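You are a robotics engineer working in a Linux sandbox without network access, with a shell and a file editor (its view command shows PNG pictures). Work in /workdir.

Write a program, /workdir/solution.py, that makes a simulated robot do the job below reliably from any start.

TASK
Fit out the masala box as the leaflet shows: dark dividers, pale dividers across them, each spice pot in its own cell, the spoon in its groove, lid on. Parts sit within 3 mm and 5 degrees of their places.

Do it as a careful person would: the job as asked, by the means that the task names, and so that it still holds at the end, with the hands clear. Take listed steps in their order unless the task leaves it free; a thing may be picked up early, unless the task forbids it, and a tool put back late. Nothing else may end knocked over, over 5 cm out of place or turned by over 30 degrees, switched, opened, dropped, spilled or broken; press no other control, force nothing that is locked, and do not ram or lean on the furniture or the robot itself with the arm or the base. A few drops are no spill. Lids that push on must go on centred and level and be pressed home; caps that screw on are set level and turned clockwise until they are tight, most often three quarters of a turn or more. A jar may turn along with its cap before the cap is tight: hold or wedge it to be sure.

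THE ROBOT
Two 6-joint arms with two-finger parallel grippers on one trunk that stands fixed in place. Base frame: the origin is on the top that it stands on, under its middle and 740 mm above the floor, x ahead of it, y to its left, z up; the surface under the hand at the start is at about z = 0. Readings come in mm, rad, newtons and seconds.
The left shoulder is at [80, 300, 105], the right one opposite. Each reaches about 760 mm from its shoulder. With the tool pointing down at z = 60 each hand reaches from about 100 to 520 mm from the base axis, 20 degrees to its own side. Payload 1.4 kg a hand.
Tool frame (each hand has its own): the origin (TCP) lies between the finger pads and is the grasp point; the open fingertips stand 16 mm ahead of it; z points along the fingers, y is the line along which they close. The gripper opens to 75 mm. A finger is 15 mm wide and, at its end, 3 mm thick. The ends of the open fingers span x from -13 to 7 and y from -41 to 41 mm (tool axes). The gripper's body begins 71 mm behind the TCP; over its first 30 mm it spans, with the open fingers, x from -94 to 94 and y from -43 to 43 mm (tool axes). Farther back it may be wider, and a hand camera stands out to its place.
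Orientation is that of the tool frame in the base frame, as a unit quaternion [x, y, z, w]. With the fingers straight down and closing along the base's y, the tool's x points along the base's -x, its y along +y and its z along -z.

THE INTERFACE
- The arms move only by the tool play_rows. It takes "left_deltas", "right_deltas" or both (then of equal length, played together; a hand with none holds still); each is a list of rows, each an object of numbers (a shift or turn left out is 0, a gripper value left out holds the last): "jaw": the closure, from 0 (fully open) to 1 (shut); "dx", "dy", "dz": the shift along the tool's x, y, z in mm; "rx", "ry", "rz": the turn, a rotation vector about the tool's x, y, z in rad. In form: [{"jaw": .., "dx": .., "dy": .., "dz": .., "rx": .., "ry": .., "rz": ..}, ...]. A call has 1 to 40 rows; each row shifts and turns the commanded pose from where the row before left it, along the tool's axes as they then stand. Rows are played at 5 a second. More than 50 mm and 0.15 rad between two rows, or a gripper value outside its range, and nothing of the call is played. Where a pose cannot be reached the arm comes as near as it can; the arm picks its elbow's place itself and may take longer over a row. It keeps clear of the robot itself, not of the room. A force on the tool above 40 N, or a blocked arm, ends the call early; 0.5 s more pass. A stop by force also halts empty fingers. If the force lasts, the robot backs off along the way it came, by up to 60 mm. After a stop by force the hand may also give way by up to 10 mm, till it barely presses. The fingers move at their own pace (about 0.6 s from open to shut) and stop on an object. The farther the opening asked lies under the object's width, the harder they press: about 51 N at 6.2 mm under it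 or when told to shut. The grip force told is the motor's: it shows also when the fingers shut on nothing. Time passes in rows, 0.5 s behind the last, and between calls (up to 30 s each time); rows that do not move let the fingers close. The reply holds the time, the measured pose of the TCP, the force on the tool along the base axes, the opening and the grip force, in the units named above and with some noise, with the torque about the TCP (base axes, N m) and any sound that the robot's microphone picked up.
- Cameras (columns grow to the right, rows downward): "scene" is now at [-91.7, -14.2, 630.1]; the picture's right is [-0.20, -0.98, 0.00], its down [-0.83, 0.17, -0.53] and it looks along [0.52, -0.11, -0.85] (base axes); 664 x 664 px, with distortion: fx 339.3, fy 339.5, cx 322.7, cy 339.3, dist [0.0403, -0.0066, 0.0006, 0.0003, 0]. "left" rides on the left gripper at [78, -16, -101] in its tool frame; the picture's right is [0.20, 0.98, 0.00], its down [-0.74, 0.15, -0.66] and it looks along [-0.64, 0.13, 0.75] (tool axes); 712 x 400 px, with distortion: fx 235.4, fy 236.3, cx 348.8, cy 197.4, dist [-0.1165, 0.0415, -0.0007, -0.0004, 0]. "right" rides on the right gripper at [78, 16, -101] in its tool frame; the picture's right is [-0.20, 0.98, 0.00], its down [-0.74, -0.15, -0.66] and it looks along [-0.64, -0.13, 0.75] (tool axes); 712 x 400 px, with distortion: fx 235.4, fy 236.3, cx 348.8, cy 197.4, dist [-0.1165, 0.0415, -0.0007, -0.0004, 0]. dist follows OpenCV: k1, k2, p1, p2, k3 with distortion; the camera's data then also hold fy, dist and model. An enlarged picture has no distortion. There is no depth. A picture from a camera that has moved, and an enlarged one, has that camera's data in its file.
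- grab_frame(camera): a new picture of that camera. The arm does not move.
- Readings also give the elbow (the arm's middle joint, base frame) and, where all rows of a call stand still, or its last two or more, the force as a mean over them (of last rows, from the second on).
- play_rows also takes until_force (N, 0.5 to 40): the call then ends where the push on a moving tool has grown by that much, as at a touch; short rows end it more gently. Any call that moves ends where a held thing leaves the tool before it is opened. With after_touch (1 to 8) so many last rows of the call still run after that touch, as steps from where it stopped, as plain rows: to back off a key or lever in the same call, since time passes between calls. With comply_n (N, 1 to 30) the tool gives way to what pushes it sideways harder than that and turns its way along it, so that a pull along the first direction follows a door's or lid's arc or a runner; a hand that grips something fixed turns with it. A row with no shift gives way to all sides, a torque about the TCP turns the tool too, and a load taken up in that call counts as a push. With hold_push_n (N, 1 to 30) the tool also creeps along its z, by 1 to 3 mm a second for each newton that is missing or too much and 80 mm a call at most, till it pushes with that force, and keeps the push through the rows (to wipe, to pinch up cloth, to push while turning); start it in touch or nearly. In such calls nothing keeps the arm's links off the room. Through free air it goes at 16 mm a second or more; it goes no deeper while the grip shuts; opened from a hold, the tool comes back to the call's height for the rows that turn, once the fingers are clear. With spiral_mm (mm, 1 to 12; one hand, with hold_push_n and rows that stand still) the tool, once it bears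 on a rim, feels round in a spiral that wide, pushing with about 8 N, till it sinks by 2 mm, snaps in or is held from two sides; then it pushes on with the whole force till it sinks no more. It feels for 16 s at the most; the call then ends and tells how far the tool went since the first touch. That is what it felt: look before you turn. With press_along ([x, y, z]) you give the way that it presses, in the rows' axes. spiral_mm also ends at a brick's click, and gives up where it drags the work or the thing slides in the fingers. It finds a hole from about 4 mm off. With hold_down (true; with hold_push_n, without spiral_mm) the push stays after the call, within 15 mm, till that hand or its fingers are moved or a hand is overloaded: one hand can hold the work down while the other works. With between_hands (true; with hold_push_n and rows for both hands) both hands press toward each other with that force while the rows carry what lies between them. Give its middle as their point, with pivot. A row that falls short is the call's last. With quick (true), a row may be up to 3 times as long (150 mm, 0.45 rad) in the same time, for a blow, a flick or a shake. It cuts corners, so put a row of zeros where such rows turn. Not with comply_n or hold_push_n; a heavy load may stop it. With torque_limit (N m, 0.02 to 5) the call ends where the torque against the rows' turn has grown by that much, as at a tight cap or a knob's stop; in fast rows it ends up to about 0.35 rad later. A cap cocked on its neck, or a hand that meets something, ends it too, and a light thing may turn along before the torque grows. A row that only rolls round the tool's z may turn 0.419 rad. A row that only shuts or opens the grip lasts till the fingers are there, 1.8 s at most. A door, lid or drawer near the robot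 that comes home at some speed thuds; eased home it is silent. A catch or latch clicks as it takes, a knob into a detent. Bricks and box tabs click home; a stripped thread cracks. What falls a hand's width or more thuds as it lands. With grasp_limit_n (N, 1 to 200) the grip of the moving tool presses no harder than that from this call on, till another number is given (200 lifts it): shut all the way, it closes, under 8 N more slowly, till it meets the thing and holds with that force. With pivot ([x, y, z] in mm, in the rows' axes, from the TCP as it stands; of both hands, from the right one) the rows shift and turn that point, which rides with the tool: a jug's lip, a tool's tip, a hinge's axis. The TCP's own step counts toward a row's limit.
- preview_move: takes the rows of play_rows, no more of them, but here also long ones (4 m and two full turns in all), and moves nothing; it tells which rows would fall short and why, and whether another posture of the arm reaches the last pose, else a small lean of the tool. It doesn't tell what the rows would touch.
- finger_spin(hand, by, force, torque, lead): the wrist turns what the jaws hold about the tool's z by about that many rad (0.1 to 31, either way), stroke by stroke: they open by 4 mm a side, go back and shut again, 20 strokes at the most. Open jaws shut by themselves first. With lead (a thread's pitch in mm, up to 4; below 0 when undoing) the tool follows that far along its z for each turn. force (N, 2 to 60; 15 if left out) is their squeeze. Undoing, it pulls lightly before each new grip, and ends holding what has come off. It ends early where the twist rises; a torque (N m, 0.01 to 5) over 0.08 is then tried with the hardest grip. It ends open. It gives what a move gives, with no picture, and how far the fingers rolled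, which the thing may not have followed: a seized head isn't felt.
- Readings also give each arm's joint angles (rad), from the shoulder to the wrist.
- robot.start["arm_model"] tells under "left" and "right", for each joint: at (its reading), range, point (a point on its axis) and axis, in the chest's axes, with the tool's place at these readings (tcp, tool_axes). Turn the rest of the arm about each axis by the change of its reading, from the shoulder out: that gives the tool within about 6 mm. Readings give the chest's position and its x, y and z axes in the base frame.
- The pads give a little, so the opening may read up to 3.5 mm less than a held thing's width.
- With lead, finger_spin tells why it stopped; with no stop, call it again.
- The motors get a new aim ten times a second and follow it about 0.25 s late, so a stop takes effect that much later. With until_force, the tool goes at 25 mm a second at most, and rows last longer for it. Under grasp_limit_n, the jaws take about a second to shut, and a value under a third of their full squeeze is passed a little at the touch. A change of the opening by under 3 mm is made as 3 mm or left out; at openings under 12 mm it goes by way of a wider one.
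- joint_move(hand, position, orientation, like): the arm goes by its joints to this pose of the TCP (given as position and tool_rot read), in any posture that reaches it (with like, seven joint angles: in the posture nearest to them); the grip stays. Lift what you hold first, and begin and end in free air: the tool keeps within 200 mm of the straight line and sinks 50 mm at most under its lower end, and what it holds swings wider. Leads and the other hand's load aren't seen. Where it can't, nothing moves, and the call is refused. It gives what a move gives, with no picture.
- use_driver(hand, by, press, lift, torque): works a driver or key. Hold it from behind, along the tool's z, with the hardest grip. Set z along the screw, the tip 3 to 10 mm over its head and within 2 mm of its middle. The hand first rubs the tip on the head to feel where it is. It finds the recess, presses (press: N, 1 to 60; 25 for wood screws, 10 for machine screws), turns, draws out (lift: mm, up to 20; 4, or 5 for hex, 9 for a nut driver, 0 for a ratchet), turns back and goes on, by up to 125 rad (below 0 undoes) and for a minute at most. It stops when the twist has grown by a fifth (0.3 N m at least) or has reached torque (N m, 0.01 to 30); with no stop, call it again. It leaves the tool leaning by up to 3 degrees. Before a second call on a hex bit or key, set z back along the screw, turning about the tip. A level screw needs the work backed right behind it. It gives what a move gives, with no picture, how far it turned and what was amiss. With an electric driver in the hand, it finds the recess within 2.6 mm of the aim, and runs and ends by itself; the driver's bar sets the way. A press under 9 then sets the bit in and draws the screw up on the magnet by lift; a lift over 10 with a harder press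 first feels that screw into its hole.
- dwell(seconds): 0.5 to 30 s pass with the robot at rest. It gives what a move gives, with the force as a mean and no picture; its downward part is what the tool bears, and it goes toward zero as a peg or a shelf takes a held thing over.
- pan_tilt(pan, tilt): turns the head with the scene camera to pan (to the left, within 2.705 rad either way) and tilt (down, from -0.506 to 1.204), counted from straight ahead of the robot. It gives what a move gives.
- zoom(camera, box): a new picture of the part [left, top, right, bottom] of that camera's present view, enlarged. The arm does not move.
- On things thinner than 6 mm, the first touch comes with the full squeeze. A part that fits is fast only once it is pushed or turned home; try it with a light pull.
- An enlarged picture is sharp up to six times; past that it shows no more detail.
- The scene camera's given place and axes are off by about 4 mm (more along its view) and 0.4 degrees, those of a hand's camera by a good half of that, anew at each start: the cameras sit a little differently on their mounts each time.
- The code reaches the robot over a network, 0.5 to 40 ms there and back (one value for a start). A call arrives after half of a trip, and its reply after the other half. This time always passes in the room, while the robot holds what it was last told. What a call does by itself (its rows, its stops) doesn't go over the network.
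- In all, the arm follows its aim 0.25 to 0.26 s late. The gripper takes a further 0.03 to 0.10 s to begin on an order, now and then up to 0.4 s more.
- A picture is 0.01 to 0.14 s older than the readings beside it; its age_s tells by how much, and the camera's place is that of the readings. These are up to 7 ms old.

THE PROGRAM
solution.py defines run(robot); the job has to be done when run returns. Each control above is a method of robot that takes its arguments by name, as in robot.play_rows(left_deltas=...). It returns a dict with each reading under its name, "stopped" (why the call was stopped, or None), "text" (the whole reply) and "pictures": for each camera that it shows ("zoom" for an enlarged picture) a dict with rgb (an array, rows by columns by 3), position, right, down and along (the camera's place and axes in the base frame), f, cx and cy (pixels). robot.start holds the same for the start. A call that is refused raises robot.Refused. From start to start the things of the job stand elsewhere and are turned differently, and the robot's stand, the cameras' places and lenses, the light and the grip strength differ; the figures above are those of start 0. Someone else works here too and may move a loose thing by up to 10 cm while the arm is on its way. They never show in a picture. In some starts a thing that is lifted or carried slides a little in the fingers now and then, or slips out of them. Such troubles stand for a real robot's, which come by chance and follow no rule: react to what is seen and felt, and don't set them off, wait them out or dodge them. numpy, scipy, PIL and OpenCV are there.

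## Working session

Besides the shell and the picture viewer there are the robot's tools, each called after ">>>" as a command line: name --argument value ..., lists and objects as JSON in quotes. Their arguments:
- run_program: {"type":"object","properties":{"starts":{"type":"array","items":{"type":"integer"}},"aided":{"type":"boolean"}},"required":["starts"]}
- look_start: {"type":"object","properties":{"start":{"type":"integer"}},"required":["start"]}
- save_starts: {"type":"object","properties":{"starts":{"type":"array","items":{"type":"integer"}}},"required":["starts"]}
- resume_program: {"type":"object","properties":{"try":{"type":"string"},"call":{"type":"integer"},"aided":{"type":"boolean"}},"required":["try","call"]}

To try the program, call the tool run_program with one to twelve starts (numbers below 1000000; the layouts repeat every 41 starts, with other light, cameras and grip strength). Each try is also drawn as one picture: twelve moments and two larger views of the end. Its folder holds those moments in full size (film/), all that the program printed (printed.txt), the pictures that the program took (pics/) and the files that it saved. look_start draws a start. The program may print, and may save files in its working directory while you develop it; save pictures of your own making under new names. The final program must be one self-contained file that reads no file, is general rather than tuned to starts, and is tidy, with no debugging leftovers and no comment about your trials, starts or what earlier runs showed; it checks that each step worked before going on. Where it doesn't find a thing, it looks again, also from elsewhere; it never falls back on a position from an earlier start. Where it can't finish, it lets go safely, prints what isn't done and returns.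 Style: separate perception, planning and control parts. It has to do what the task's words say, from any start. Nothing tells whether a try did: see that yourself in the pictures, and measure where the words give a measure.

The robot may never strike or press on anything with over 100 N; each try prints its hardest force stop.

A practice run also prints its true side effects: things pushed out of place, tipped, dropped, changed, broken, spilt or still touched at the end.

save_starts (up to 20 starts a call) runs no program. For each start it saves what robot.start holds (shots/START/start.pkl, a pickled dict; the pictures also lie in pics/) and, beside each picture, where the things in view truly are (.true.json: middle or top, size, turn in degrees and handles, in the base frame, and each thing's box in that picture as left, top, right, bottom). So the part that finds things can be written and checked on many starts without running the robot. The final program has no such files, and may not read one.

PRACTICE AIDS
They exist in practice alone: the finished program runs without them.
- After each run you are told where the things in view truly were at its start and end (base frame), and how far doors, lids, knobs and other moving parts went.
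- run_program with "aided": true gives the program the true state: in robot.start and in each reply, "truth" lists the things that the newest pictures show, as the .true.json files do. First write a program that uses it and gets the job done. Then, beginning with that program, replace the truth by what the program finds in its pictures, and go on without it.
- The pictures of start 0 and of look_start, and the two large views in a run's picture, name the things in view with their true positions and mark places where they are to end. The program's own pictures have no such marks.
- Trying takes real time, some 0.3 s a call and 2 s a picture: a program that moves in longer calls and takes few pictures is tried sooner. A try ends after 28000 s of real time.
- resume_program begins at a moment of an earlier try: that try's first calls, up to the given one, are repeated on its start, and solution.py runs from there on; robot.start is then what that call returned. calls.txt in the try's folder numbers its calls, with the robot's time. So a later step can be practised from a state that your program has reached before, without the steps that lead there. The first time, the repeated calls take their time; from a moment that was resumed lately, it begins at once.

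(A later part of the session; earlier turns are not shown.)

```bash
cd /workdir/dev; cat s/60_planning.py
```

```text
# ======================================================================================
# Planning
# ======================================================================================

@dataclass
class Handling:
    """How one kind of part is taken and set down."""

    width: float        # between the fingers
    top: float          # the height of what the fingers hold
    holds: tuple        # pairs, the best first: how far towards the camera it is held, and how far below that top
    approach: float     # the opening on the way down to it
    release: float      # the opening that lets it go
    hover: float        # how far over its place it clears everything
    entry: float        # how far over its place it begins to go in
    play: float         # how well it is lined up before that
    seated: float       # how far over its place it may be let go
    grips: tuple        # the hand's headings on it, in degrees
    turns: tuple        # the turns that leave it looking the same
    best_tilt: float = 0.0      # the hand's tilt, in degrees, from which the camera sees it best

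    def grip(self, hold, heading, tilt):
        """The tool's pose in the part's frame."""
        R, (off_centre, depth) = pointing(heading, tilt), hold
        lowest = (np.array([(8, 0, FINGERTIP), (-5, 0, FINGERTIP)]) @ R[2]).min()
        middle = -rz(heading)[:, 0] * max(0, off_centre - 7.4 * max(0, tilt)) - R @ (0, 0, 9)
        return pose(R, (*middle[:2], self.top - depth - lowest))


ALL_ROUND, BOTH_WAYS = tuple(range(0, 360, 15)), (0, 180)
HANDLING = {
    "dark": Handling(4, DIVIDER_HEIGHT, ((12, 17), (40, 14), (64, 14)), 22, 15, 38, 28, 1.1, 4.0, BOTH_WAYS, BOTH_WAYS, 23),
    "pale": Handling(4, DIVIDER_HEIGHT, ((12, 17), (62, 14)), 22, 15, 38, 28, 1.1, 4.0, BOTH_WAYS, BOTH_WAYS, 23),
    "pot": Handling(50, POT_HEIGHT, ((0, 14),), 75, 58, 50, 28, 1.6, 4.0, ALL_ROUND, ALL_ROUND),
    "spoon": Handling(9, 6, ((0, 6.5),), 32, 15, 36, 14, 1.6, 5.0, BOTH_WAYS, (0,)),
    "lid": Handling(20, 56, ((0, 17),), 50, 45, 36, 10, 1.2, 3.5, ALL_ROUND, BOTH_WAYS)}
SHALLOW_HOLD = (0, 9)         # for a pot that has fallen in among other things
PICK_HOVER = 48.0
# How near to its place a part has to be: by the task, to be left alone for good, and to be left until the next review.
ALLOWED, CLOSE, ROUGHLY = 3.0, 2.3, 4.5
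TILTS = np.array([0, 8, 16, 23, 30, 36, 42, 47, 52, 56, 60, -10, -20, -30]) * DEG
FLATTEST_IN_BOX = 45 * DEG    # a flatter hand has its camera too low to see into the box

HULLS = {"box": Shape([(-98, 98, -114, 114, 0, RIM)], step=50),
         "lid": Shape([(-98, 98, -114, 114, 0, 33)], drums=[(0, 0, 10, 33, 56)], step=50),
         "rack": Shape([(-88, 88, -50, 50, 0, 32)], step=50),
         "rest": Shape([(-56, 56, -15, 15, 0, 19)], step=50),
         "leaflet": Shape([(0, 70, -210, 210, 0, 300)], step=50), "pot": POT}
MAST = Shape([(-150, -70, -45, 45, 0, 700)], drums=[(-60, 0, 60, 0, 60)], step=200)
ARM_FOOT = Shape([(-36, 36, -100, 100, 0, 20)], drums=[(5, 0, 55, 0, 150)], step=200)
BEYOND_TABLE = 75.0


def raised(T, height):
    return shift(z=height) @ T


def over(tool, height):
    """The tool's pose at this height over another. A hand that is stretched out flat also draws back."""
    outward = tool[:2, 2]
    flatness = np.clip(7 * (np.hypot(*outward) - 0.7), 0, 1)
    return shift(*-outward * height * flatness, height) @ tool


def approach_opening(thing):
    how = HANDLING[thing.kind]
    cramped = thing.astray or isinstance(thing.base, Thing) and thing.base.kind == "box"
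    return how.release if cramped else how.approach


def load_points(thing):
    """Points on a carried thing, in its own frame."""
    if thing.kind == "pot":
        return np.vstack([circle(POT_RADIUS, z, 10) for z in (0, 21, POT_HEIGHT)])
    low, high = HULLS.get(thing.kind, thing.shape).bounds
    steps = [np.linspace(low[i], high[i], 2 + int((high[i] - low[i]) / 25)) for i in (0, 1)]
    return grid(*steps, (0, min(high[2], 33)))


def centred(thing, place):
    """A thing's place in the tool's frame once the fingers have closed on it and squared it."""
    axis = place[:3, 2] if thing.kind in ("pot", "lid") else None
    if axis is None:
        across = place[:3, 1] * np.sign(place[1, 1])
        turn = rot(np.cross(across, (0, 1, 0)))
    else:
        turn = rot(np.cross(axis, axis * (1, 0, 1)))
    held = apply(place, (0, 0, HANDLING[thing.kind].top - 8))
    return pose(turn, held * (1, 0, 1)) @ shift(*-held) @ place


def misfit(thing, at, place):
    """How far a thing's farthest point lies beside its place, and how high its highest foot stands over it."""
    off = inv(place) @ at
    if thing.kind == "pot":
        return np.hypot(*off[:2, 3]), off[2, 3] + POT_RADIUS * np.sin(lean_of(off))
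    feet = grid(*thing.shape.bounds.T[:2], [0])
    moved = apply(off, feet) - feet
    return np.abs(moved[:, :2]).max(), moved[:, 2].max()


def in_place(thing, base, target, within):
    if thing.base is not base or not thing.known:
        return False
    off = min((inv(target @ flat(0, 0, turn * DEG)) @ thing.place for turn in HANDLING[thing.kind].turns),
              key=lambda off: abs(yaw_of(off)))
    turned = thing.kind != "pot" and abs(yaw_of(off)) > 3.5 * DEG
    return np.linalg.norm(off[:3, 3]) < within and lean_of(off) < 4 * DEG and not turned


class Transfer:
    """One arm's way to take a thing and to set it down at target, a pose in the frame of base."""

    def __init__(self, cost, arm, grip, base, target):
        self.cost, self.arm, self.grip, self.base, self.target = cost, arm, grip, base, target

    @property
    def endwise(self):
        """Whether the fingers take the thing by its top and its bottom."""
        return abs(self.grip[2, 1]) > 0.7

    @property
    def goal(self):
        return self.target if self.base is None else self.base.pose @ self.target


class Planner:
    def __init__(self, world, arms):
        self.world, self.arms = world, arms
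        self.barred = {arm: [] for arm in arms.values()}

    # ---- room ----

    def _obstacles(self):
        """The things that stand in the way, each with a shape that covers it."""
        for thing in self.world.things:
            if thing.known and not isinstance(thing.base, Arm):
                if thing.kind in ("rack", "rest") and not self.world.on(thing):
                    yield thing, thing.shape
                elif thing.kind in HULLS or thing.base is None:
                    yield thing, HULLS.get(thing.kind, thing.shape)

    def _gaps(self, arm, stances, opening, load=None, touching=()):
        """For each stance, a tool pose with its joints: the least gap to the surroundings, and to the robot itself.

        The fingers may be in among the things given as touching. The other arm is taken to be parked.
        """
        fingers, body = finger_points(opening), body_balls(arm.hand)
        carried = np.zeros((0, 3)) if load is None else apply(load.place, load_points(load))
        hand = np.vstack([fingers, carried, body[:, :3]])
        links_at = np.array([arm_balls(arm.hand, q) for _, q in stances])
        points = np.concatenate([[apply(T, hand) for T, _ in stances], links_at[..., :3]], 1)
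        radii = np.r_[np.zeros(len(fingers) + len(carried)), body[:, 3], links_at[0, :, 3]]
        index = np.arange(len(radii))
        is_finger, is_link = index < len(fingers), index >= len(hand)
        flattened = points.reshape(-1, 3)

        def gaps_to(shape, T):
            return shape.distance(apply(inv(T), flattened)).reshape(points.shape[:2]) - radii

        outer = np.where(is_finger & bool(touching), np.inf, points[..., 2] - radii)
        outer = np.minimum(outer, self.world.inside_table(flattened).reshape(outer.shape) + BEYOND_TABLE - radii)
        for thing, hull in self._obstacles():
            outer = np.minimum(outer, np.where(is_finger & (thing in touching), np.inf, gaps_to(hull, thing.pose)))
        inner = gaps_to(MAST, np.eye(4))
        for other in self.arms.values():
            inner = np.minimum(inner, np.where(is_link & (other is arm), np.inf, gaps_to(ARM_FOOT, shift(*BASES[other.hand]))))
            if other is arm:
                balls, counted = links_at[:, None, :2], ~is_link
            else:
                body = body_balls(other.hand)
                body[:, :3] = apply(tool_at(other.hand, other.park), body[:, :3])
                balls, counted = np.vstack([arm_balls(other.hand, other.park), body])[None, None], True
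            between_balls = np.linalg.norm(points[:, :, None] - balls[..., :3], axis=-1) - balls[..., 3]
            inner = np.minimum(inner, np.where(counted, between_balls.min(2) - radii, np.inf))
        return outer.min(1), inner.min(1)

    def clearance(self, arm, stances, opening, load=None):
        return np.minimum(*self._gaps(arm, stances, opening, load))

    def bar(self, arm, tool):
        """Notes a tool pose at which the arm turned out not to be able to work."""
        q = arm.model.joints(tool)
        if q is not None:
            self.barred[arm].append(q)

    def _near_barred(self, arm, q):
        distances = np.array([np.linalg.norm(q - other) for other in self.barred[arm]])
        return np.inf if (distances < 0.06).any() else 8 * np.exp(-0.5 * (distances / 0.35) ** 2).sum()

    def strain(self, arm, tools, hover, opening, touching):
        """What speaks against working at each of these tool poses and over it; infinite where it cannot be done."""
        costs, stances = np.full(len(tools), np.inf), {}
        for i, T in enumerate(tools):
            if abs(T[2, 1]) < np.sin(15 * DEG) and joint_room(joints_for(arm.hand, T)) > -0.1:
                pair = [(at, arm.model.joints(at)) for at in (T, over(T, hover))]
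                if min(joint_room(q) for _, q in pair) > 0.03:
                    stances[i] = pair
        if stances:
            gaps = self._gaps(arm, sum(stances.values(), []), opening, touching=touching)
            for (i, pair), outer, inner in zip(stances.items(), *(part.reshape(-1, 2).min(1) for part in gaps)):
                room, q = min(joint_room(q) for _, q in pair), pair[0][1]
                if min(outer, inner) > 2.5:
                    costs[i] = (25 * max(0, 0.18 - room) + 6 * max(0, 0.8 - q[2]) + 0.4 * abs(q[5]) + abs(q[4])
                                + 0.5 * max(0, 14 - outer) + 0.12 * max(0, 55 - inner) + self._near_barred(arm, q))
        return costs

    def _pick_costs(self, arm, thing, tools):
        return self.strain(arm, tools, PICK_HOVER, approach_opening(thing), (thing, thing.base))

    def _place_costs(self, arm, thing, base, tools):
        how = HANDLING[thing.kind]
        return self.strain(arm, tools, how.hover + 10, how.release, (thing, base))

    # ---- which arm, which grip ----

    def transfers(self, thing, start, base, target):
        """The best way for each arm that can take the thing from start to target, the best first."""
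        how, best = HANDLING[thing.kind], {}
        goal = target if base is None else base.pose @ target
        holds = how.holds + (SHALLOW_HOLD,) * (thing.astray and thing.kind == "pot")
        for arm, hold, tilt in itertools.product(self.arms.values(), holds, TILTS):
            awkward = (0.1 * abs(tilt / DEG - how.best_tilt) * (3 if how.best_tilt else 1) + (tilt < 0)
                       + (0.1 * max(0, abs(tilt) / DEG - 25)) ** 2 + 0.16 * (hold[0] - holds[0][0])
                       + 4 * (hold is SHALLOW_HOLD))
            if arm in best and best[arm].cost < awkward or base is not None and tilt > FLATTEST_IN_BOX:
                continue
            grips = {heading: how.grip(hold, heading * DEG, tilt) for heading in how.grips}
            picks = dict(zip(grips, self._pick_costs(arm, thing, [start @ grip for grip in grips.values()])))
            if min(picks.values()) == np.inf:
                continue
            places = dict(zip(grips, self._place_costs(arm, thing, base, [goal @ grip for grip in grips.values()])))
            cost, heading, turn = min((awkward + picks[h] + places[(h + turn) % 360], h, turn)
                                      for h in how.grips for turn in how.turns)
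            if cost < (best[arm].cost if arm in best else np.inf):
                best[arm] = Transfer(cost, arm, grips[heading], base, target @ flat(0, 0, turn * DEG))
        return sorted(best.values(), key=lambda transfer: transfer.cost)

    def pairing(self, things, targets):
        """Gives each of some things that are alike the target that suits it."""
        def cost(thing, target):
            options = thing.known and self.transfers(thing, thing.pose, self.world.box, target)
            return options[0].cost if options else 1e3
        return min((list(zip(things, order)) for order in itertools.permutations(targets)),
                   key=lambda pairs: sum(cost(*pair) for pair in pairs))

    def free_spots(self, thing):
        """Places on the table with room for this thing, well apart, those in reach of both arms first."""
        spots = grid(np.arange(100, 660, 20), np.arange(-700, 701, 20), [10])
        gaps = np.min([hull.distance(apply(inv(other.pose), spots)) for other, hull in self._obstacles() if other is not thing]
                      + [ARM_FOOT.distance(spots - base) - 50 for base in BASES.values()]
                      + [self.world.inside_table(spots) - 30], 0) - thing.radius
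        spots, gaps, chosen = spots[gaps > 5, :2], gaps[gaps > 5], []
        for spot in spots[np.argsort(np.hypot(spots[:, 0] - 230, 1.3 * spots[:, 1]) - 4 * np.minimum(gaps, 35))]:
            if all(np.hypot(*(spot - other)) > 55 for other in chosen):
                chosen.append(spot)
        return [flat(*spot) for spot in chosen]

    def _relays(self, thing, base, target):
        """Transfers to spots on the table from where the thing can go on to its target."""
        for spot in self.free_spots(thing):
            first = apart(spot, thing.pose) > 60 and self.transfers(thing, thing.pose, None, spot)
            onward = first and self.transfers(thing, spot, base, target)
            if onward:
                first[0].cost = max(first[0].cost, onward[0].cost) + 5
                yield first[0]

    def landings(self, arm, thing, grip, lie=UPRIGHT):
        """Transfers of a thing in this grip to spots on the table; lie is the pose over the spot at which it is let go."""
        for spot in self.free_spots(thing):
            targets = [spot @ flat(0, 0, turn * DEG) @ lie for turn in ALL_ROUND]
            costs = self._place_costs(arm, thing, None, [target @ grip for target in targets])
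            if costs.min() < np.inf:
                yield Transfer(costs.min(), arm, grip, None, targets[costs.argmin()])

    def _fallen(self, pot, arm, tool, turn, extra):
        """Transfers that take a fallen pot at this tool pose, turn it, and let it go on the table."""
        pick = self._pick_costs(arm, pot, [tool])[0]
        if pick < np.inf:
            lie = pose(turn @ pot.pose[:3, :3])
            lie = raised(lie, -apply(lie, load_points(pot))[:, 2].min())
            for transfer in itertools.islice(self.landings(arm, pot, inv(pot.pose) @ tool, lie), 4):
                transfer.cost += pick + extra
                yield transfer

    def _rightings(self, pot):
        """Transfers that help a fallen pot up: to its foot, from its head to its side, or out into the open."""
        middle, lean = apply(pot.pose, (0, 0, POT_HEIGHT / 2)), lean_of(pot.pose)
        azimuths = [np.arctan2(*pot.pose[1::-1, 2])] if lean < 170 * DEG else np.array(ALL_ROUND[::3]) * DEG
        for arm, azimuth, (side, flattest) in itertools.product(self.arms.values(), azimuths, ((1, 55), (-1, 40))):
            for slant in (40, 30, 15, 0):
                R = pointing(azimuth + (side < 0) * np.pi, -side * slant * DEG)
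                left = max(0, lean - (slant + flattest) * DEG)
                if left < 37 * DEG or lean > 130 * DEG and left < 115 * DEG:
                    turn = rot(rz(azimuth)[:, 1] * (left - lean))
                    yield from self._fallen(pot, arm, pose(R, middle - R @ (0, 0, 7)), turn, 15 * left)
            for tilt, up in itertools.product((0, 16, 30), (10, 18)) if abs(lean - 90 * DEG) < 15 * DEG else ():
                R = pointing(azimuth + side * np.pi / 2, tilt * DEG)
                yield from self._fallen(pot, arm, pose(R, middle + (0, 0, up) - R @ (0, 0, 9)), np.eye(3), 15 + up)

    def next_transfer(self, thing, base, target):
        """The transfer to make now: straight to the target, or first to a spot from where that is easier."""
        lean, options = lean_of(thing.pose), []
        if lean < 60 * DEG:
            options += self.transfers(thing, thing.pose, base, target)
            if thing.kind in ("pot", "lid") and (not options or options[0].cost > 13):
                options += itertools.islice(self._relays(thing, base, target), 5)
        if thing.kind == "pot" and lean > 25 * DEG and not options:
            options += self._rightings(thing)
        if not options:
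            raise Trouble(f"no arm can bring the {thing.name} to its place")
        return min(options, key=lambda transfer: transfer.cost)

    # ---- ways ----

    def _way(self, arm, end, load, rise, pull):
        """Stances from here to the joints given, lifted by rise and drawn in by pull on the way."""
        here, there = arm.pose, arm.model.true(end)
        count = int(max(np.abs(end - arm.q).max() / 0.1, (np.linalg.norm(there[:3, 3] - here[:3, 3]) + 2 * rise) / 25)) + 2
        lowest, stances = min(here[2, 3], there[2, 3]), []
        level = load is not None and max(lean_of(T @ load.place) for T in (here, there)) < 15 * DEG
        for part in np.linspace(0, 1, count + 1)[1:-1]:
            hump = min(1.0, 5 * min(part, 1 - part))
            along = part * part * (3 - 2 * part)
            q = arm.q + (end - arm.q) * along
            T = arm.model.true(q)
            if level:
                up = (T @ load.place)[:3, 2]
                T[:3, :3] = rot(np.cross(up, (0, 0, 1)) * min(1.0, 2 * hump)) @ T[:3, :3]
            T[:3, 3] -= rz(q[0])[:, 0] * pull * hump
            T[2, 3] = max(T[2, 3], lowest + (max(here[2, 3], there[2, 3], lowest + rise) - lowest) * hump * (rise > 0))
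            bent = arm.model.joints(T)
            q = np.clip(q if bent is None or np.abs(bent - q).max() > 1.2 else bent, JOINT_LOW + 0.02, JOINT_HIGH - 0.02)
            stances.append((arm.model.true(q), q))
        return [(here, arm.q), *stances, (there, end)]

    def routes(self, arm, end):
        """Lists of joint angles along ways to these: first those with room to spare, then the tight ones."""
        load, tight = self.world.load(arm), []
        for rise, pull in ((25, 0), (0, 0), (55, 0), (25, 70), (100, 0), (70, 130), (70, -90), (170, 50), (170, -120)):
            stances = self._way(arm, end, load, rise, pull)
            gaps = self.clearance(arm, stances, max(arm.opening, 60 * (load is None)), load)
            from_start, to_end = (np.array([np.linalg.norm(T[:3, 3] - stances[i][0][:3, 3]) for T, _ in stances])
                                  for i in (0, -1))
            wanted = np.minimum(18, np.minimum(gaps[0] + 0.15 * from_start, gaps[-1] + 0.15 * to_end) - 3)
            lack, route = (wanted - gaps).max(), [q for _, q in stances[1:]]
            if lack <= 0:
                yield route
            elif lack < 12:
                tight.append((lack, route))
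        yield from (route for _, route in sorted(tight, key=lambda entry: entry[0]))

    def aside(self, arm):
        """The stance in which a loaded arm keeps its load upright and is least in the way."""
        load, options = self.world.load(arm), []
        for swing, far in itertools.product(np.arange(-60, 61, 20) * DEG, (260, 340, 420)):
            R = rz(swing - arm.q[0]) @ arm.pose[:3, :3]
            T = pose(R, BASES[arm.hand] + rz(swing)[:, 0] * far + (0, 0, 150))
            q = arm.model.joints(T)
            if joint_room(q) > 0.03 and self.clearance(arm, [(T, q)], arm.opening, load)[0] > 25:
                options.append((abs(T[1, 3]) - 0.5 * T[0, 3], q))
        return max(options, key=lambda option: option[0])[1] if options else arm.q

    def sweep(self, likely):
        """Pairs of an arm and a point for it to overlook: first the likely points, then the whole table."""
        pairs = [(min(self.arms.values(), key=lambda arm: np.linalg.norm(point - BASES[arm.hand])), point) for point in likely]
        return pairs + [(arm, BASES[arm.hand] + rz(swing * DEG)[:, 0] * far) for arm in self.arms.values()
                        for swing, far in ((0, 560), (50, 520), (100, 330), (0, 330), (-50, 520), (-100, 330))]

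    def viewpoints(self, arm, point):
        """Clear stances from which the hand's camera overlooks this point, with differing wrists."""
        way = point[:2] - BASES[arm.hand][:2]
        azimuth, far = np.arctan2(way[1], way[0]), np.hypot(*way)
        for roll, height, back in ((0, 200, 110), (45, 150, 70), (-45, 150, 70), (0, 130, 60), (25, 230, 160)):
            for tilt in (12, 20, 30, 40):
                R = rz(azimuth) @ ry(-tilt * DEG) @ pointing(roll * DEG)
                ahead = rz(azimuth + 0.6 * roll * DEG)[:, 0] * (back + 2.5 * (tilt - 12))
                T = pose(R, BASES[arm.hand] + rz(azimuth)[:, 0] * np.clip(far, 330, 560) - ahead + (0, 0, height))
                q = arm.model.joints(T)
                if joint_room(q) > 0.05 and self.clearance(arm, [(T, q)], FULL_OPENING)[0] > 35:
                    yield q
                    break
```

```bash
cd /workdir/dev; cat s/80_job.py
```

```text
# ======================================================================================
# The job
# ======================================================================================

class Job:
    # Sideways offsets for one try after another at putting a thing in, in units of its play.
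    NUDGES = ((0, 0), (0, 0), (0.9, 0), (-0.9, 0), (0, 0.9), (0, -0.9))
    ATTEMPTS, ROUNDS = 7, 3

    def __init__(self, robot):
        self.world = World()
        self.arms = {hand: Arm(hand, robot.start, self.world.estimate) for hand in HANDS}
        self.eyes = Eyes(robot, self.arms, self.world)
        self.planner = Planner(self.world, self.arms)
        self.hands = Hands(robot, self.arms, self.planner)
        self.troubled, self.targets = False, {}

    # ---- getting to know the table ----

    def prepare(self):
        for arm in self.arms.values():
            self.eyes.calibrate_mount(arm.camera)
        self.eyes.survey(self.eyes.picture(self.eyes.scene))
        self.search(self.world.things)

    def park(self):
        for arm in sorted(self.arms.values(), key=lambda arm: arm.pose[2, 3]):
            if self.world.load(arm):
                self.hands.travel(arm, self.planner.aside(arm))
            elif not arm.parked:
                self.hands.travel(arm, arm.park)

    def visit(self, arm, stances, most):
        """Takes an empty hand to so many of these stances as it can reach, and yields at each."""
        for q in stances:
            if most and self.hands.can_reach(arm, q):
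                self.hands.travel(arm, q, FULL_OPENING)
                most -= 1
                yield

    def lookouts(self, things):
        """Brings one camera after another to look for these things, and yields it."""
        self.park()
        for pan in (0, 0.4, -0.4):
            self.eyes.turn_head(pan)
            yield self.eyes.scene
        if not any(self.world.load(arm) for arm in self.arms.values()):
            last_seen = [thing.last_seen[:3, 3] for thing in things if not thing.known and thing.last_seen is not None]
            for arm, point in self.planner.sweep(last_seen):
                for _ in self.visit(arm, self.planner.viewpoints(arm, point), 1):
                    yield arm.camera

    def search(self, things):
        """Looks round until these things are known. Returns those that were not found."""
        if not all(thing.known for thing in things):
            for camera in self.lookouts(things):
                self.eyes.survey(self.eyes.picture(camera))
                if all(thing.known for thing in things):
                    break
        return [thing for thing in things if not thing.known]

    def take_stock(self):
        """Checks from afar that all that stands on the table is still where it was, and looks for what is not."""
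        self.park()
        self.eyes.turn_head()
        whole = self.eyes.picture(self.eyes.scene)
        for thing in self.world.standing():
            if self.eyes.shown(whole, thing) > 0.7 and self.eyes.locate(self.eyes.look(whole.source, thing), thing) is None:
                log(f'   gone {thing.name}')
                thing.lose()
        self.eyes.survey(whole)
        self.troubled = False

    def calibrate(self, arm):
        if not arm.calibrated:
            done = 0
            for _ in self.visit(arm, self.planner.viewpoints(arm, self.world.box.pose[:3, 3]), 5):
                done += self.eyes.calibrate_arm(arm.camera)
                if done == 3:
                    break
            arm.calibrated = True

    def sight(self, arm, stand, view=None, nudged=0.2):
        """Where the hand's camera sees a thing that stands on the table and may have been nudged."""
        stand.nudged(nudged)
        seen = self.eyes.locate(view or self.eyes.look(arm.camera, stand), stand)
        if seen is None:
            stand.lose()
            raise Trouble(f"the {stand.name} is not where it was")
        return seen

    # ---- taking ----

    def choose(self, thing, target):
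        """The planner's best transfer among those that the robot says it can make."""
        for _ in range(20):
            transfer = self.planner.next_transfer(thing, self.world.box, target)
            arm, hover = transfer.arm, HANDLING[thing.kind].hover + 10
            if not arm.calibrated:
                self.calibrate(arm)
            elif not self.hands.can_work(arm, thing.pose @ transfer.grip, PICK_HOVER):
                self.planner.bar(arm, thing.pose @ transfer.grip)
            elif not self.hands.can_work(arm, transfer.goal @ transfer.grip, hover):
                self.planner.bar(arm, transfer.goal @ transfer.grip)
            else:
                return transfer
        raise Trouble(f"no arm can get at the {thing.name}")

    def grasp(self, thing, transfer, tool):
        """Brings the open fingers down round a thing and shuts them. A pose where they can't get down is barred."""
        arm = transfer.arm
        try:
            if not self.hands.go(arm, tool, 10) or arm.pose[2, 3] - tool[2, 3] > 8:
                raise Trouble(f"the fingers do not get down to the {thing.name}")
            self.hands.settle(arm, tool, 1.5, 1.8, 1.5, 3)
        except Trouble:
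            self.planner.bar(arm, tool)
            raise
        self.hands.jaws(arm, 0)
        if abs(arm.opening + 1 - (POT_HEIGHT if transfer.endwise else HANDLING[thing.kind].width)) > 3:
            self.hands.jaws(arm, approach_opening(thing))
            raise Trouble(f"the fingers missed the {thing.name}")

    def take(self, thing, transfer):
        arm, how = transfer.arm, HANDLING[thing.kind]
        stand, place = (thing, UPRIGHT) if thing.base is None else (thing.base, thing.place)
        near = how.holds[0][1] + 10 + 20 * np.sin(lean_of(thing.pose) / 2)
        self.hands.travel_to(arm, over(thing.pose @ transfer.grip, PICK_HOVER), approach_opening(thing))
        at = self.sight(arm, stand) @ place
        self.hands.go(arm, over(at @ transfer.grip, near))
        at = self.sight(arm, stand) @ place
        self.hands.settle(arm, over(at @ transfer.grip, near), 1.5, 6, 1.5)
        self.grasp(thing, transfer, at @ transfer.grip)
        if thing.kind != "pot":
            at = self.sight(arm, stand, self.eyes.picture(arm.camera), 1.5) @ place
        stand.nudged(1.0)
        thing.gripped = inv(arm.pose) @ at if transfer.endwise else centred(thing, inv(arm.pose) @ at)
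        thing.put(arm, thing.gripped)
        self.hands.go(arm, over(arm.pose, PICK_HOVER), 12)
        self.check_grip(arm)

    def lost_grip(self, arm):
        """Whether the hand's load has slipped out; it is then no longer known."""
        thing = self.world.load(arm)
        lost = thing is not None and arm.opening < 0.45 * HANDLING[thing.kind].width
        if lost:
            thing.lose()
        return lost

    def check_grip(self, arm):
        if self.lost_grip(arm):
            raise Trouble(f"the load slipped out of the {arm.hand} hand")

    # ---- setting down ----

    def measure(self, thing, transfer, nudged=0.2):
        """Finds how the thing sits in the hand; returns its place as the hand's camera sees that."""
        arm = transfer.arm
        self.check_grip(arm)
        view = self.eyes.picture(arm.camera)
        self.eyes.in_hand(view, thing)
        return self.sight(arm, transfer.base, view, nudged) @ transfer.target

    def line_up(self, thing, transfer, offset, play, tries=3):
        """Holds the thing at about this offset from its place; returns that place as the hand sees it."""
        for attempt in range(tries + 1):
            goal = self.measure(thing, transfer)
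            beside, above = misfit(thing, thing.pose, goal @ offset)
            level = lean_of(inv(goal) @ thing.pose) < (2 if thing.kind in ("pot", "spoon") else 0.9) * DEG
            log(f'   line {v6(inv(goal) @ thing.pose)} beside {beside:.1f}')
            if attempt == tries or beside < play and level and -4 < above < 5:
                return goal
            spare = np.clip(above, -2, 3) if attempt else 0
            self.hands.go(transfer.arm, goal @ offset @ shift(z=spare) @ inv(thing.place))

    def sink(self, thing, transfer, goal, height, limit):
        """Lowers the thing to this height over the goal, wiggling it if it stays above the limit.

        Returns its place as the hand then sees it, or None if it did not come down.
        """
        arm = transfer.arm
        home = self.hands.aim_for(arm, goal @ shift(z=(inv(goal) @ thing.pose)[2, 3]) @ inv(thing.place))
        down = raised(home, height - (inv(goal) @ thing.pose)[2, 3])
        self.hands.play(arm, straight(home, down, 3.0) + [down])
        for wiggles in (1, 2, 0):
            goal = self.measure(thing, transfer, 1.0)
            above = misfit(thing, thing.pose, goal)[1]
            log(f'   sink to {height}: over {above:.1f} limit {limit} off {v6(inv(goal) @ thing.pose)} F {arm.force}')
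            if above < limit or not wiggles:
                return goal if above < limit else None
            back = goal @ inv(grounded(inv(goal) @ thing.pose)) @ inv(goal)
            turn = 0 if thing.kind == "pot" else 0.4 * DEG * wiggles
            self.hands.wiggle(arm, raised(back @ arm.aim, -1.5), thing.place, 0.8 + 0.5 * wiggles, turn)

    def centre(self, thing, transfer, goal):
        """Slides a thing that has room in its place to the middle of it."""
        for _ in range(3):
            off = grounded(inv(goal) @ thing.pose)
            log(f'   centre {v6(inv(goal) @ thing.pose)}')
            if np.hypot(*off[:2, 3]) < 1.1:
                return
            aim = raised(pose(None, -goal[:3, :3] @ off[:3, 3]) @ transfer.arm.aim, 0.7)
            self.hands.play(transfer.arm, [aim, aim])
            goal = self.measure(thing, transfer, 0.5)

    def insert(self, thing, transfer):
        arm, how = transfer.arm, HANDLING[thing.kind]
        if how.hover > how.entry + 12:
            goal = self.line_up(thing, transfer, shift(z=how.hover + 8), 4, 2)
            self.hands.go(arm, goal @ shift(z=how.entry + 6) @ inv(thing.place), 8)
        for nudge in self.NUDGES:
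            aside = shift(*np.multiply(nudge, how.play))
            goal = self.line_up(thing, transfer, aside @ shift(z=how.entry + 6), how.play)
            above = arm.aim
            goal = self.sink(thing, transfer, goal @ aside, how.entry - 7, how.entry - 2)
            if goal is not None:
                goal = self.sink(thing, transfer, goal, -3, how.seated)
            if goal is not None:
                if thing.kind in ("pot", "spoon"):
                    self.centre(thing, transfer, goal)
                return
            self.hands.play(arm, straight(arm.aim, above, 6) + [above])
        raise Trouble(f"the {thing.name} does not go in")

    def set_down(self, thing, transfer):
        """Puts what the hand holds into the box."""
        arm, how = transfer.arm, HANDLING[thing.kind]
        self.hands.travel_to(arm, over(transfer.goal @ inv(thing.place), how.hover + 10))
        thing.haunts.append((transfer.base, transfer.target))
        self.insert(thing, transfer)
        self.check_grip(arm)
        self.hands.jaws(arm, how.release)
        thing.put(transfer.base, transfer.target)
        self.hands.go(arm, over(arm.pose, PICK_HOVER), 12)
        self.inspect(arm, thing)

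    def set_aside(self, thing, transfer):
        """Puts what the hand holds on the table."""
        arm, how = transfer.arm, HANDLING[thing.kind]
        self.hands.travel_to(arm, over(transfer.goal @ inv(thing.place), how.hover + 10))
        self.check_grip(arm)
        self.eyes.in_hand(self.eyes.picture(arm.camera), thing)
        tool = transfer.goal @ inv(thing.place)
        self.hands.go(arm, over(tool, 12))
        self.hands.settle(arm, over(tool, 12), 3, 3, 2)
        self.hands.go(arm, raised(tool, -3), 4)
        self.check_grip(arm)
        self.hands.jaws(arm, how.approach)
        thing.stand(grounded(transfer.goal), 3)
        self.hands.go(arm, over(arm.pose, PICK_HOVER), 12)
        if lean_of(transfer.goal) > 5 * DEG:  # it has tipped over or rolled
            thing.lose()

    def unload(self, arm):
        """Sets the hand's load on any free spot."""
        thing = self.world.load(arm)
        for transfer in itertools.islice(self.planner.landings(arm, thing, inv(thing.place)), 8):
            if self.hands.can_work(arm, transfer.goal @ transfer.grip, PICK_HOVER):
                return self.set_aside(thing, transfer)
        raise Trouble(f"there is no room to put down the {thing.name}")

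    def inspect(self, arm, thing):
        """Measures how a thing lies in the box."""
        view = self.eyes.picture(arm.camera)
        box = self.sight(arm, self.world.box, view, 1.0)
        seen = self.eyes.in_base(view, thing, box @ thing.place)
        if seen is None:
            thing.lose()
            raise Trouble(f"the {thing.name} does not show in its place")
        log(f'   inspect {thing.name} {v6(inv(box @ thing.place) @ seen)}')
        thing.put(self.world.box, inv(box) @ seen)

    def review(self, things):
        """Measures from afar, with the hands out of the way, how these things lie in the box."""
        if self.search([self.world.box]):
            raise Trouble("the box cannot be found")
        self.park()
        self.eyes.turn_head()
        view = self.eyes.look(self.eyes.scene, self.world.box)
        box = self.eyes.locate(view, self.world.box)
        for thing in things:
            if box is not None and thing.base is self.world.box:
                seen = self.eyes.in_base(view, thing, box @ thing.place)
                if seen is not None:
                    log(f'   review {thing.name} {v6(inv(box @ thing.place) @ seen)}')
                    place = inv(box) @ seen
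                    agree = np.linalg.norm(place[:3, 3] - thing.place[:3, 3]) < 2.5 and lean_of(thing.place) < 3 * DEG
                    thing.put(self.world.box, between(thing.place, place, 0.6) if agree else place)

    # ---- the whole of it ----

    def back_off(self):
        """Lifts the hands clear of the things, wherever a trouble has left them."""
        self.troubled = True
        for arm in self.arms.values():
            if arm.pose[2, 3] < 100:
                with suppress(Trouble):
                    self.hands.play(arm, straight(arm.aim, raised(arm.aim, 100 - arm.pose[2, 3]), 12))
            self.lost_grip(arm)

    def bring(self, thing, target):
        """Brings one part to its place in the box, starting afresh after each trouble."""
        box, transfer, failures, within = self.world.box, None, 0, CLOSE
        for _ in range(self.ATTEMPTS):
            try:
                if self.troubled:
                    self.take_stock()
                if self.search([box, thing]) or in_place(thing, box, target, within):
                    break
                if not isinstance(thing.base, Arm):
                    transfer, failures, within = self.choose(thing, target), 0, ROUGHLY
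                    self.take(thing, transfer)
                if failures > 1 and thing.kind in ("pot", "lid"):
                    self.unload(transfer.arm)
                elif transfer.base is None:
                    self.set_aside(thing, transfer)
                else:
                    self.set_down(thing, transfer)
            except Trouble:
                failures += 1
                self.back_off()
        if isinstance(thing.base, Arm):
            raise Trouble(f"the {thing.name} could not be set down")

    def complete(self, placings):
        """Brings each part to its target. One that fails is tried again after the others."""
        box = self.world.box
        self.targets.update(placings)
        for _ in range(self.ROUNDS):
            left = [(thing, target) for thing, target in placings if not in_place(thing, box, target, CLOSE)]
            if not left:
                return
            for thing, target in left:
                checkpoint(self, thing.name)
                self.bring(thing, target)
            try:
                self.review([thing for thing, _ in placings])
            except Trouble:
                self.back_off()
        if not all(in_place(thing, box, target, ROUGHLY) for thing, target in placings):
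            raise Trouble("not all parts could be brought to their places")

    def fit_out(self):
        """The leaflet's steps, in their order."""
        world = self.world
        for kind, slots in SLOTS.items():
            if self.search([world.box, world.rack]):
                raise Trouble("the box or the divider rack cannot be found")
            self.complete(self.planner.pairing([divider for divider in world.dividers if divider.kind == kind], slots))
        self.complete([(world.pots[colour], cell) for colour, cell in CELLS.items()])
        self.complete([(world.spoon, GROOVE)])
        self.complete([(world.lid, LID_ON)])

    def clear_hands(self):
        """Puts down what a hand still holds and takes both hands out of the way."""
        for _ in range(3):
            try:
                for arm in self.arms.values():
                    if self.world.load(arm):
                        self.unload(arm)
                return self.park()
            except Trouble:
                self.back_off()
        print("The hands could not be cleared.")

    def undone(self):
        """The names of the parts that are not in their places."""
        return [thing.name for thing in self.world.things if thing.kind in HANDLING
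                and not (thing in self.targets and in_place(thing, self.world.box, self.targets[thing], ALLOWED))]


def run(robot):
    job = Job(robot)
    try:
        job.prepare()
        job.fit_out()
    except Trouble as trouble:
        print(f"Stopped: {trouble}.")
        job.back_off()
    job.clear_hands()
    undone = job.undone()
    print(f"Not in place: {', '.join(undone)}." if undone else "The masala box is fitted out.")
```

```bash
cd /workdir/dev; grep -n "TROUBLE" ../runs/024_start55/log.txt | head -3; n=$(grep -n "TROUBLE" ../runs/024_start55/log.txt | head -1 | cut -d: -f1); sed -n "$((n-28)),$((n+22))p" ../runs/024_start55/log.txt | cut -c1-420; cat hook.py | head -120
```

```text
199:!! TROUBLE the left arm cannot reach that far
205:!! TROUBLE the left arm has no clear way
211:!! TROUBLE the left arm has no clear way
#81 t=0.0 zoom ['left', [198, 14, 545, 209]]
   fit60 DARK sc=0.78 n=143 moved=[ 0.2  0.1 -0.  -0.  -0.5  0. ] at=[464.3 -79.8  32.9 -83.8   0.7] err(rel box)=[ 0.7  0.3 -0.1] tilt 0
   fit61 DARK sc=0.78 n=143 moved=[ 0.2  0.1  0.   0.  -0.5  0. ] at=[464.3 -79.8  32.9 -83.8   0.7] err(rel box)=[ 0.7  0.3 -0.1] tilt 0
   fit62 BOX sc=0.67 n=797 moved=[-0.   0.2  0.3 -0.  -0.1 -0.1] at=[419.8 -83.9   0.3 -83.8   0.1]
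   sink to 21: over 27.4 limit 26 off [ 0.8 -0.3 26.6 -0.1 -0.5  0. ] F [10.5 -6.7  5.2]
#82 t=78.3 play_rows l n=13 jaw=[]  p=[464.2 -68.9  59.6] F=[ 5.5 -4.1  3.4] op=3.0 g=54.0
#83 t=0.0 grab_frame ['left']
#84 t=0.0 zoom ['left', [197, 13, 545, 209]]
   fit63 DARK sc=0.79 n=140 moved=[ 0.5  0.1 -0.  -0.1 -0.7  0. ] at=[464.4 -80.6  31.9 -83.8   1.1] err(rel box)=[-0.3 -1.5 -0.1] tilt 1
   fit64 DARK sc=0.79 n=141 moved=[ 0.5  0.1 -0.1 -0.1 -0.7  0. ] at=[464.4 -80.7  31.8 -83.8   1.1] err(rel box)=[-0.3 -1.6 -0.2] tilt 1
   fit65 BOX sc=0.66 n=800 moved=[ 0.7 -0.2 -0.  -0.1 -0.1  0. ] at=[419.6 -84.6  -0.  -83.8   0.2]
   sink to 21: over 27.5 limit 26 off [ 1.  -0.1 26.  -0.1 -1.  -0. ] F [ 5.5 -4.1  3.4]
#85 t=81.7 play_rows l n=13 jaw=[]  p=[464.4 -67.   49.2] F=[ 2.8 -2.1 -0.1] op=3.0 g=53.6
#86 t=0.0 grab_frame ['left']
#87 t=0.0 zoom ['left', [198, 14, 545, 209]]
   fit66 DARK sc=0.75 n=117 moved=[ 0.   0.1 -0.   0.1 -0.5  0.1] at=[464.4 -77.9  21.4 -83.6   0.2] err(rel box)=[0.7 1.2 0.4] tilt 0
   fit67 DARK sc=0.76 n=117 moved=[ 0.7  0.1 -0.  -0.  -0.8  0. ] at=[464.4 -78.5  21.3 -83.7   0.6] err(rel box)=[0.8 0.7 0.3] tilt 0
   fit68 BOX sc=0.61 n=822 moved=[-0.5  0.4  0.4 -0.1 -0.   0. ] at=[420.  -83.5   0.4 -83.8   0.1]
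   fit69 BOX sc=0.61 n=822 moved=[-0.5  0.4  0.4 -0.1 -0.   0. ] at=[420.1 -83.5   0.4 -83.8   0.1]
   sink to 21: over 15.2 limit 26 off [-0.8 -0.3 15.  -0.1 -0.1  0.1] F [ 2.8 -2.1 -0.1]
#88 t=84.5 play_rows l n=8 jaw=[]  p=[463.9 -68.7  33.8] F=[-8.2  6.4 -1.1] op=3.0 g=53.9
#89 t=0.0 grab_frame ['left']
#90 t=0.0 zoom ['left', [197, 13, 546, 209]]
   fit70 DARK sc=0.72 n=76 moved=[ 0.2 -0.  -0.2  0.1 -0.3  0.1] at=[463.6 -79.7   5.7 -84.2   0.5] err(rel box)=[-1.2 -1.  -0.3] tilt 0
   fit71 DARK sc=0.51 n=85 moved=[-8.7  0.  -0.2 -0.  -1.7 -0.2] at=[462.8 -70.8   5.8 -84.5   1.2] err(rel box)=[-2.1  8.2 -0.2] tilt 0
   fit72 BOX sc=0.65 n=800 moved=[ 0.5 -1.3 -0.1 -0.1 -0.1 -0.1] at=[418.7 -84.4  -0.1 -83.9   0.1]
   sink to -3: over 0.6 limit 4.0 off [ 0.   0.1 -0.1 -0.3  0.4 -0.3] F [-8.2  6.4 -1.1]
#91 t=85.8 play_rows l n=1 jaw=[0.8]  p=[464.2 -68.1  32.9] F=[ 1.2 -0.5  0.3] op=15.2 g=0.1
!! TROUBLE the left arm cannot reach that far
>> back_off 
#92 t=87.5 play_rows l n=6 jaw=[]  p=[464.2 -69.4  84.5] F=[-3.5  4.3  0.6] op=15.2 g=0.1 TXT left hand out of reach, approached as far as the arm can: row 5 (row 5: the arm can't take that pose from this posture; short by 9.0 mm and 0.0 rad)
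>> take_stock 
>> park 
#93 t=88.3 joint_move 
!! TROUBLE the left arm has no clear way
>> back_off 
#94 t=89.3 play_rows l n=2 jaw=[]  p=[463.7 -68.   82.6] F=[-0.6  0.2 -1.3] op=15.2 g=0.1 TXT left hand out of reach, approached as far as the arm can: row 1 (row 1: the arm can't take that pose from this posture; short by 7.0 mm and 0.0 rad)
>> take_stock 
>> park 
#95 t=90.1 joint_move 
!! TROUBLE the left arm has no clear way
>> back_off 
#96 t=91.2 play_rows l n=2 jaw=[]  p=[463.1 -67.7  84.3] F=[ 4.2 -3.4 -1.3] op=15.2 g=0.1 TXT left hand out of reach, approached as far as the arm can: row 1 (row 1: the arm can't take that pose from this posture; short by 7.0 mm and 0.0 rad)
>> take_stock 
>> park 
#97 t=91.9 joint_move 
!! TROUBLE the left arm has no clear way
>> back_off 
#98 t=93.0 play_rows l n=2 jaw=[]  p=[463.6 -67.6  89.5] F=[-1.6  1.2 -0.4] op=15.2 g=0.1 TXT left hand out of reach, approached as far as the arm can: row 1 (row 1: the arm can't take that pose from this posture; short by 5.0 mm and 0.0 rad)
>> take_stock 
>> park 


# ---------------------------------- development harness ----------------------------------
import pickle, io, base64, time, traceback, sys, zlib
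np.set_printoptions(precision=1, suppress=True, linewidth=200)
_LOG = []; _N = [0]; _JOB = [None]; _FITN = [0]; _SAVEFITS = [True]; _TRUTH = [None]
def log(*a):
    s = ' '.join(str(x) for x in a); _LOG.append(s)
def say(*a):
    log(*a); print(*a)
def v6(T):
    return np.r_[T[:3, 3], rotvec(T[:3, :3]) / DEG]
def xyz(T): return np.r_[T[:3, 3], yaw_of(T) / DEG, lean_of(T) / DEG]
_REC = []; _FITS = []; _PICN = [2]
_LAST = {}
def _watch(tr):
    for t in tr:
        if 'divider' in t['name'] and 'rack' not in t['name']: continue
        o = _LAST.get(t['name']); _LAST[t['name']] = t
        held = _JOB[0] is not None and any(isinstance(x.base, Arm) and x.name.split()[0 if x.kind == 'pot' else -1] in t['name'].split() for x in _JOB[0].world.things)
        if o and not held and (np.linalg.norm(np.subtract(o['centre'], t['centre'])) > 9 or abs(o['tilt'] - t['tilt']) > 8): log(f"   TRUTH {t['name']} {o['centre']} -> {t['centre']} yaw {o['yaw']}->{t['yaw']} tilt {t['tilt']}")
class Proxy:
    def __init__(s, r): s._r = r; s.start = r.start; s.Refused = r.Refused
    def __getattr__(s, name):
        f = getattr(s._r, name)
        def call(**k):
            _N[0] += 1
            try: r = f(**k)
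            except s._r.Refused as e:
                log(f'#{_N[0]} {name} REFUSED {e}'); raise
            if r.get('truth'): _watch(r['truth']); _TRUTH[0] = r['truth']
            o = f"#{_N[0]} t={r.get('clock', 0):.1f} {name} "
            if name == 'play_rows':
                h = 'left' if 'left_deltas' in k else 'right'; rows = k[h + '_deltas']
                o += f"{h[0]} n={len(rows)} jaw={[round(x['jaw'],2) for x in rows if 'jaw' in x]} {dict((a,b) for a,b in k.items() if 'deltas' not in a) or ''} p={np.array(r[h+'_position'])} F={np.array(r[h+'_ft_force'])} op={r[h+'_opening']} g={r[h+'_grasp_force']}"
            elif name in ('zoom', 'grab_frame'): o += str(list(k.values()))
            if name == 'preview_move':
                log(o + ('ok' if 'fall short' not in r['text'] else 'NO ' + r['text'][:150])); _REC.append((_N[0], name, k, r)); return r
            if r.get('stopped'): o += ' STOPPED ' + str(r['stopped'])
            t = r.get('text', '')
            extra = [l for l in t.split('\n') if l and not any(l.startswith(p) for p in ('left_', 'right_', 'clock', 'chest', 'head pan', 'left joints allow', 'right joints allow'))]
            if name not in ('zoom', 'grab_frame') and extra: o += ' TXT ' + ' | '.join(extra)[:400]
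            log(o)
            for p in r.get('pictures', {}).values(): _PICN[0] += 1; p['idx'] = _PICN[0]
            _REC.append((_N[0], name, k, {a: b for a, b in r.items() if a not in ('pictures', 'arm_model')}))
            return r
        return call
_fit_init = Fit.__init__
_NAMES = {id(v): k for k, v in list(globals().items()) if isinstance(v, Shape)}
def _fit(s, views, parts, guess, cov, others=(), starts=120):
    _fit_init(s, views, parts, guess, cov, others, starts); _FITN[0] += 1
    nm = _NAMES.get(id(parts[0][0]), 'fing') + (f'+{len(parts)-1}' if len(parts) > 1 else '')
    log(f'   fit{_FITN[0]} {nm} sc={s.score:.2f} n={s.count} moved={v6(inv(guess) @ s.pose)} at={xyz(s.pose)}')
    if len(parts) == 1 and _JOB[0] is not None:
        t = [t for t in _JOB[0].world.things if t.shape is parts[0][0] and isinstance(t.base, Arm)]
        b = truth('wooden masala box')
        if t and b and _JOB[0].world.box.known:
            c = apply(s.pose, (0, 0, parts[0][0].bounds[:, 2].mean())); key = t[0].name.split()[0] if t[0].kind != 'lid' else 'lid'
            tt = min(truth(key) or [None], key=lambda x: x and np.linalg.norm(np.subtract(x['centre'], c)))
            if tt: _LOG[-1] += f" err(rel box)={c - _JOB[0].world.box.pose[:3, 3] - (np.subtract(tt['centre'], b[0]['centre']) + (0, 0, 17))} tilt {tt['tilt']}"
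    _FITS.append(dict(n=_FITN[0], call=_N[0], name=nm, views=[(v.idx, v.camera.copy(), cv2.imencode('.png', v.covered)[1].tobytes(), v.tc) for v in views],
        parts=[(_NAMES.get(id(a)), T) for a, T in parts], others=[(_NAMES.get(id(a)), T) for a, T in s.others], guess=guess, cov=cov, starts=starts, pose=s.pose, score=s.score, count=s.count, truth=_TRUTH[0]))
_vinit = View.__init__
def _vi(s, picture, camera, tc=None): _vinit(s, picture, camera, tc); s.idx = picture.get('idx', 2); s.tc = tc
View.__init__ = _vi
Fit.__init__ = _fit
def _trace(cls, name):
    f = getattr(cls, name)
    def g(s, *a, **k):
        log(f'>> {name} ' + ' '.join(getattr(x, 'name', getattr(x, 'hand', '')) if not isinstance(x, Transfer) else f'[{x.arm.hand} tilt {np.degrees(np.arcsin(-x.grip[2,0])):.0f} cost {x.cost:.1f}]' for x in a))
        return f(s, *a, **k)
    setattr(cls, name, g)
for _n, _f in list(vars(Job).items()):
    if callable(_f) and not _n.startswith('_') and _n not in ('measure', 'sight', 'check_grip', 'lost_grip', 'sink', 'search', 'line_up', 'lookouts', 'centre', 'visit', 'complete'): _trace(Job, _n)
_jinit = Job.__init__
def _ji(s, r): _JOB[0] = s; _jinit(s, r)
Job.__init__ = _ji
_tinit = Trouble.__init__
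def _tr(s, *a): log('!! TROUBLE', *a); _tinit(s, *a)
Trouble.__init__ = _tr
_SH = {k: v for k, v in list(globals().items()) if isinstance(v, Shape)}
class _P(pickle.Pickler):
    def persistent_id(s, o):
        if isinstance(o, Proxy): return 'robot'
        if isinstance(o, Shape): return _NAMES.get(id(o))
        if isinstance(o, (View, Fit)): return 'none'
        if isinstance(o, type) and o.__module__ == Job.__module__: return 'cls:' + o.__name__
class _U(pickle.Unpickler):
    def persistent_load(s, i):
        if i == 'robot': return s.robot
        if i == 'none': return None
        return globals()[i[4:]] if i.startswith('cls:') else _SH[i]
def checkpoint(job, tag=''):
    b = io.BytesIO(); _P(b).dump(job); open(f'state_{_N[0]}.bin', 'wb').write(b.getvalue()); log(f'== checkpoint call {_N[0]} {tag}')
def restore(robot, text, n):
    u = _U(io.BytesIO(zlib.decompress(base64.b64decode(text)))); u.robot = robot; _N[0] = n; _JOB[0] = u.load(); return _JOB[0]
def truth(name):
    return [t for t in (_TRUTH[0] or []) if name in t['name']]
_run = run
def run(robot):
    t0 = time.time(); r = Proxy(robot)
    try: globals().get('experiment', _run)(r)
    except BaseException: log(traceback.format_exc()); print(traceback.format_exc().split("\n")[-2][:100])
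    for t in _TRUTH[0] or []: log('END', t['name'], t['centre'], t['yaw'], t['tilt'])
    open('log.txt', 'w').write('\n'.join(_LOG) + '\n'); pickle.dump(_REC, open('rec.pkl', 'wb')); pickle.dump(_FITS, open('fits.pkl', 'wb'))
    pickle.dump({a: b for a, b in robot.start.items() if a != 'pictures'}, open('start.pkl', 'wb'))
    print(f'calls {_N[0]} real {time.time() - t0:.0f}s')
_HELD = {}
def _held(tr):
    J = _JOB[0]
    if J is None: return
    for x in J.world.things:
        if isinstance(x.base, Arm):
            key = x.name.split()[0] if x.kind != 'lid' else 'lid'
            c = apply(x.pose, (0, 0, x.shape.bounds[:, 2].mean()))
            tt = min([t for t in tr if key in t['name'].split() and 'rest' not in t['name']] or [None], key=lambda t: t and np.linalg.norm(np.subtract(t['centre'], c)))
            if tt:
                p = apply(inv(x.base.pose), tt['centre']); o = _HELD.get(x); _HELD[x] = p
                if o is not None and np.linalg.norm(p - o) > 3: log(f"   HELD {x.name} moved {p - o} tilt {tt['tilt']} z {tt['centre'][2]}")
        else: _HELD.pop(x, None)
```

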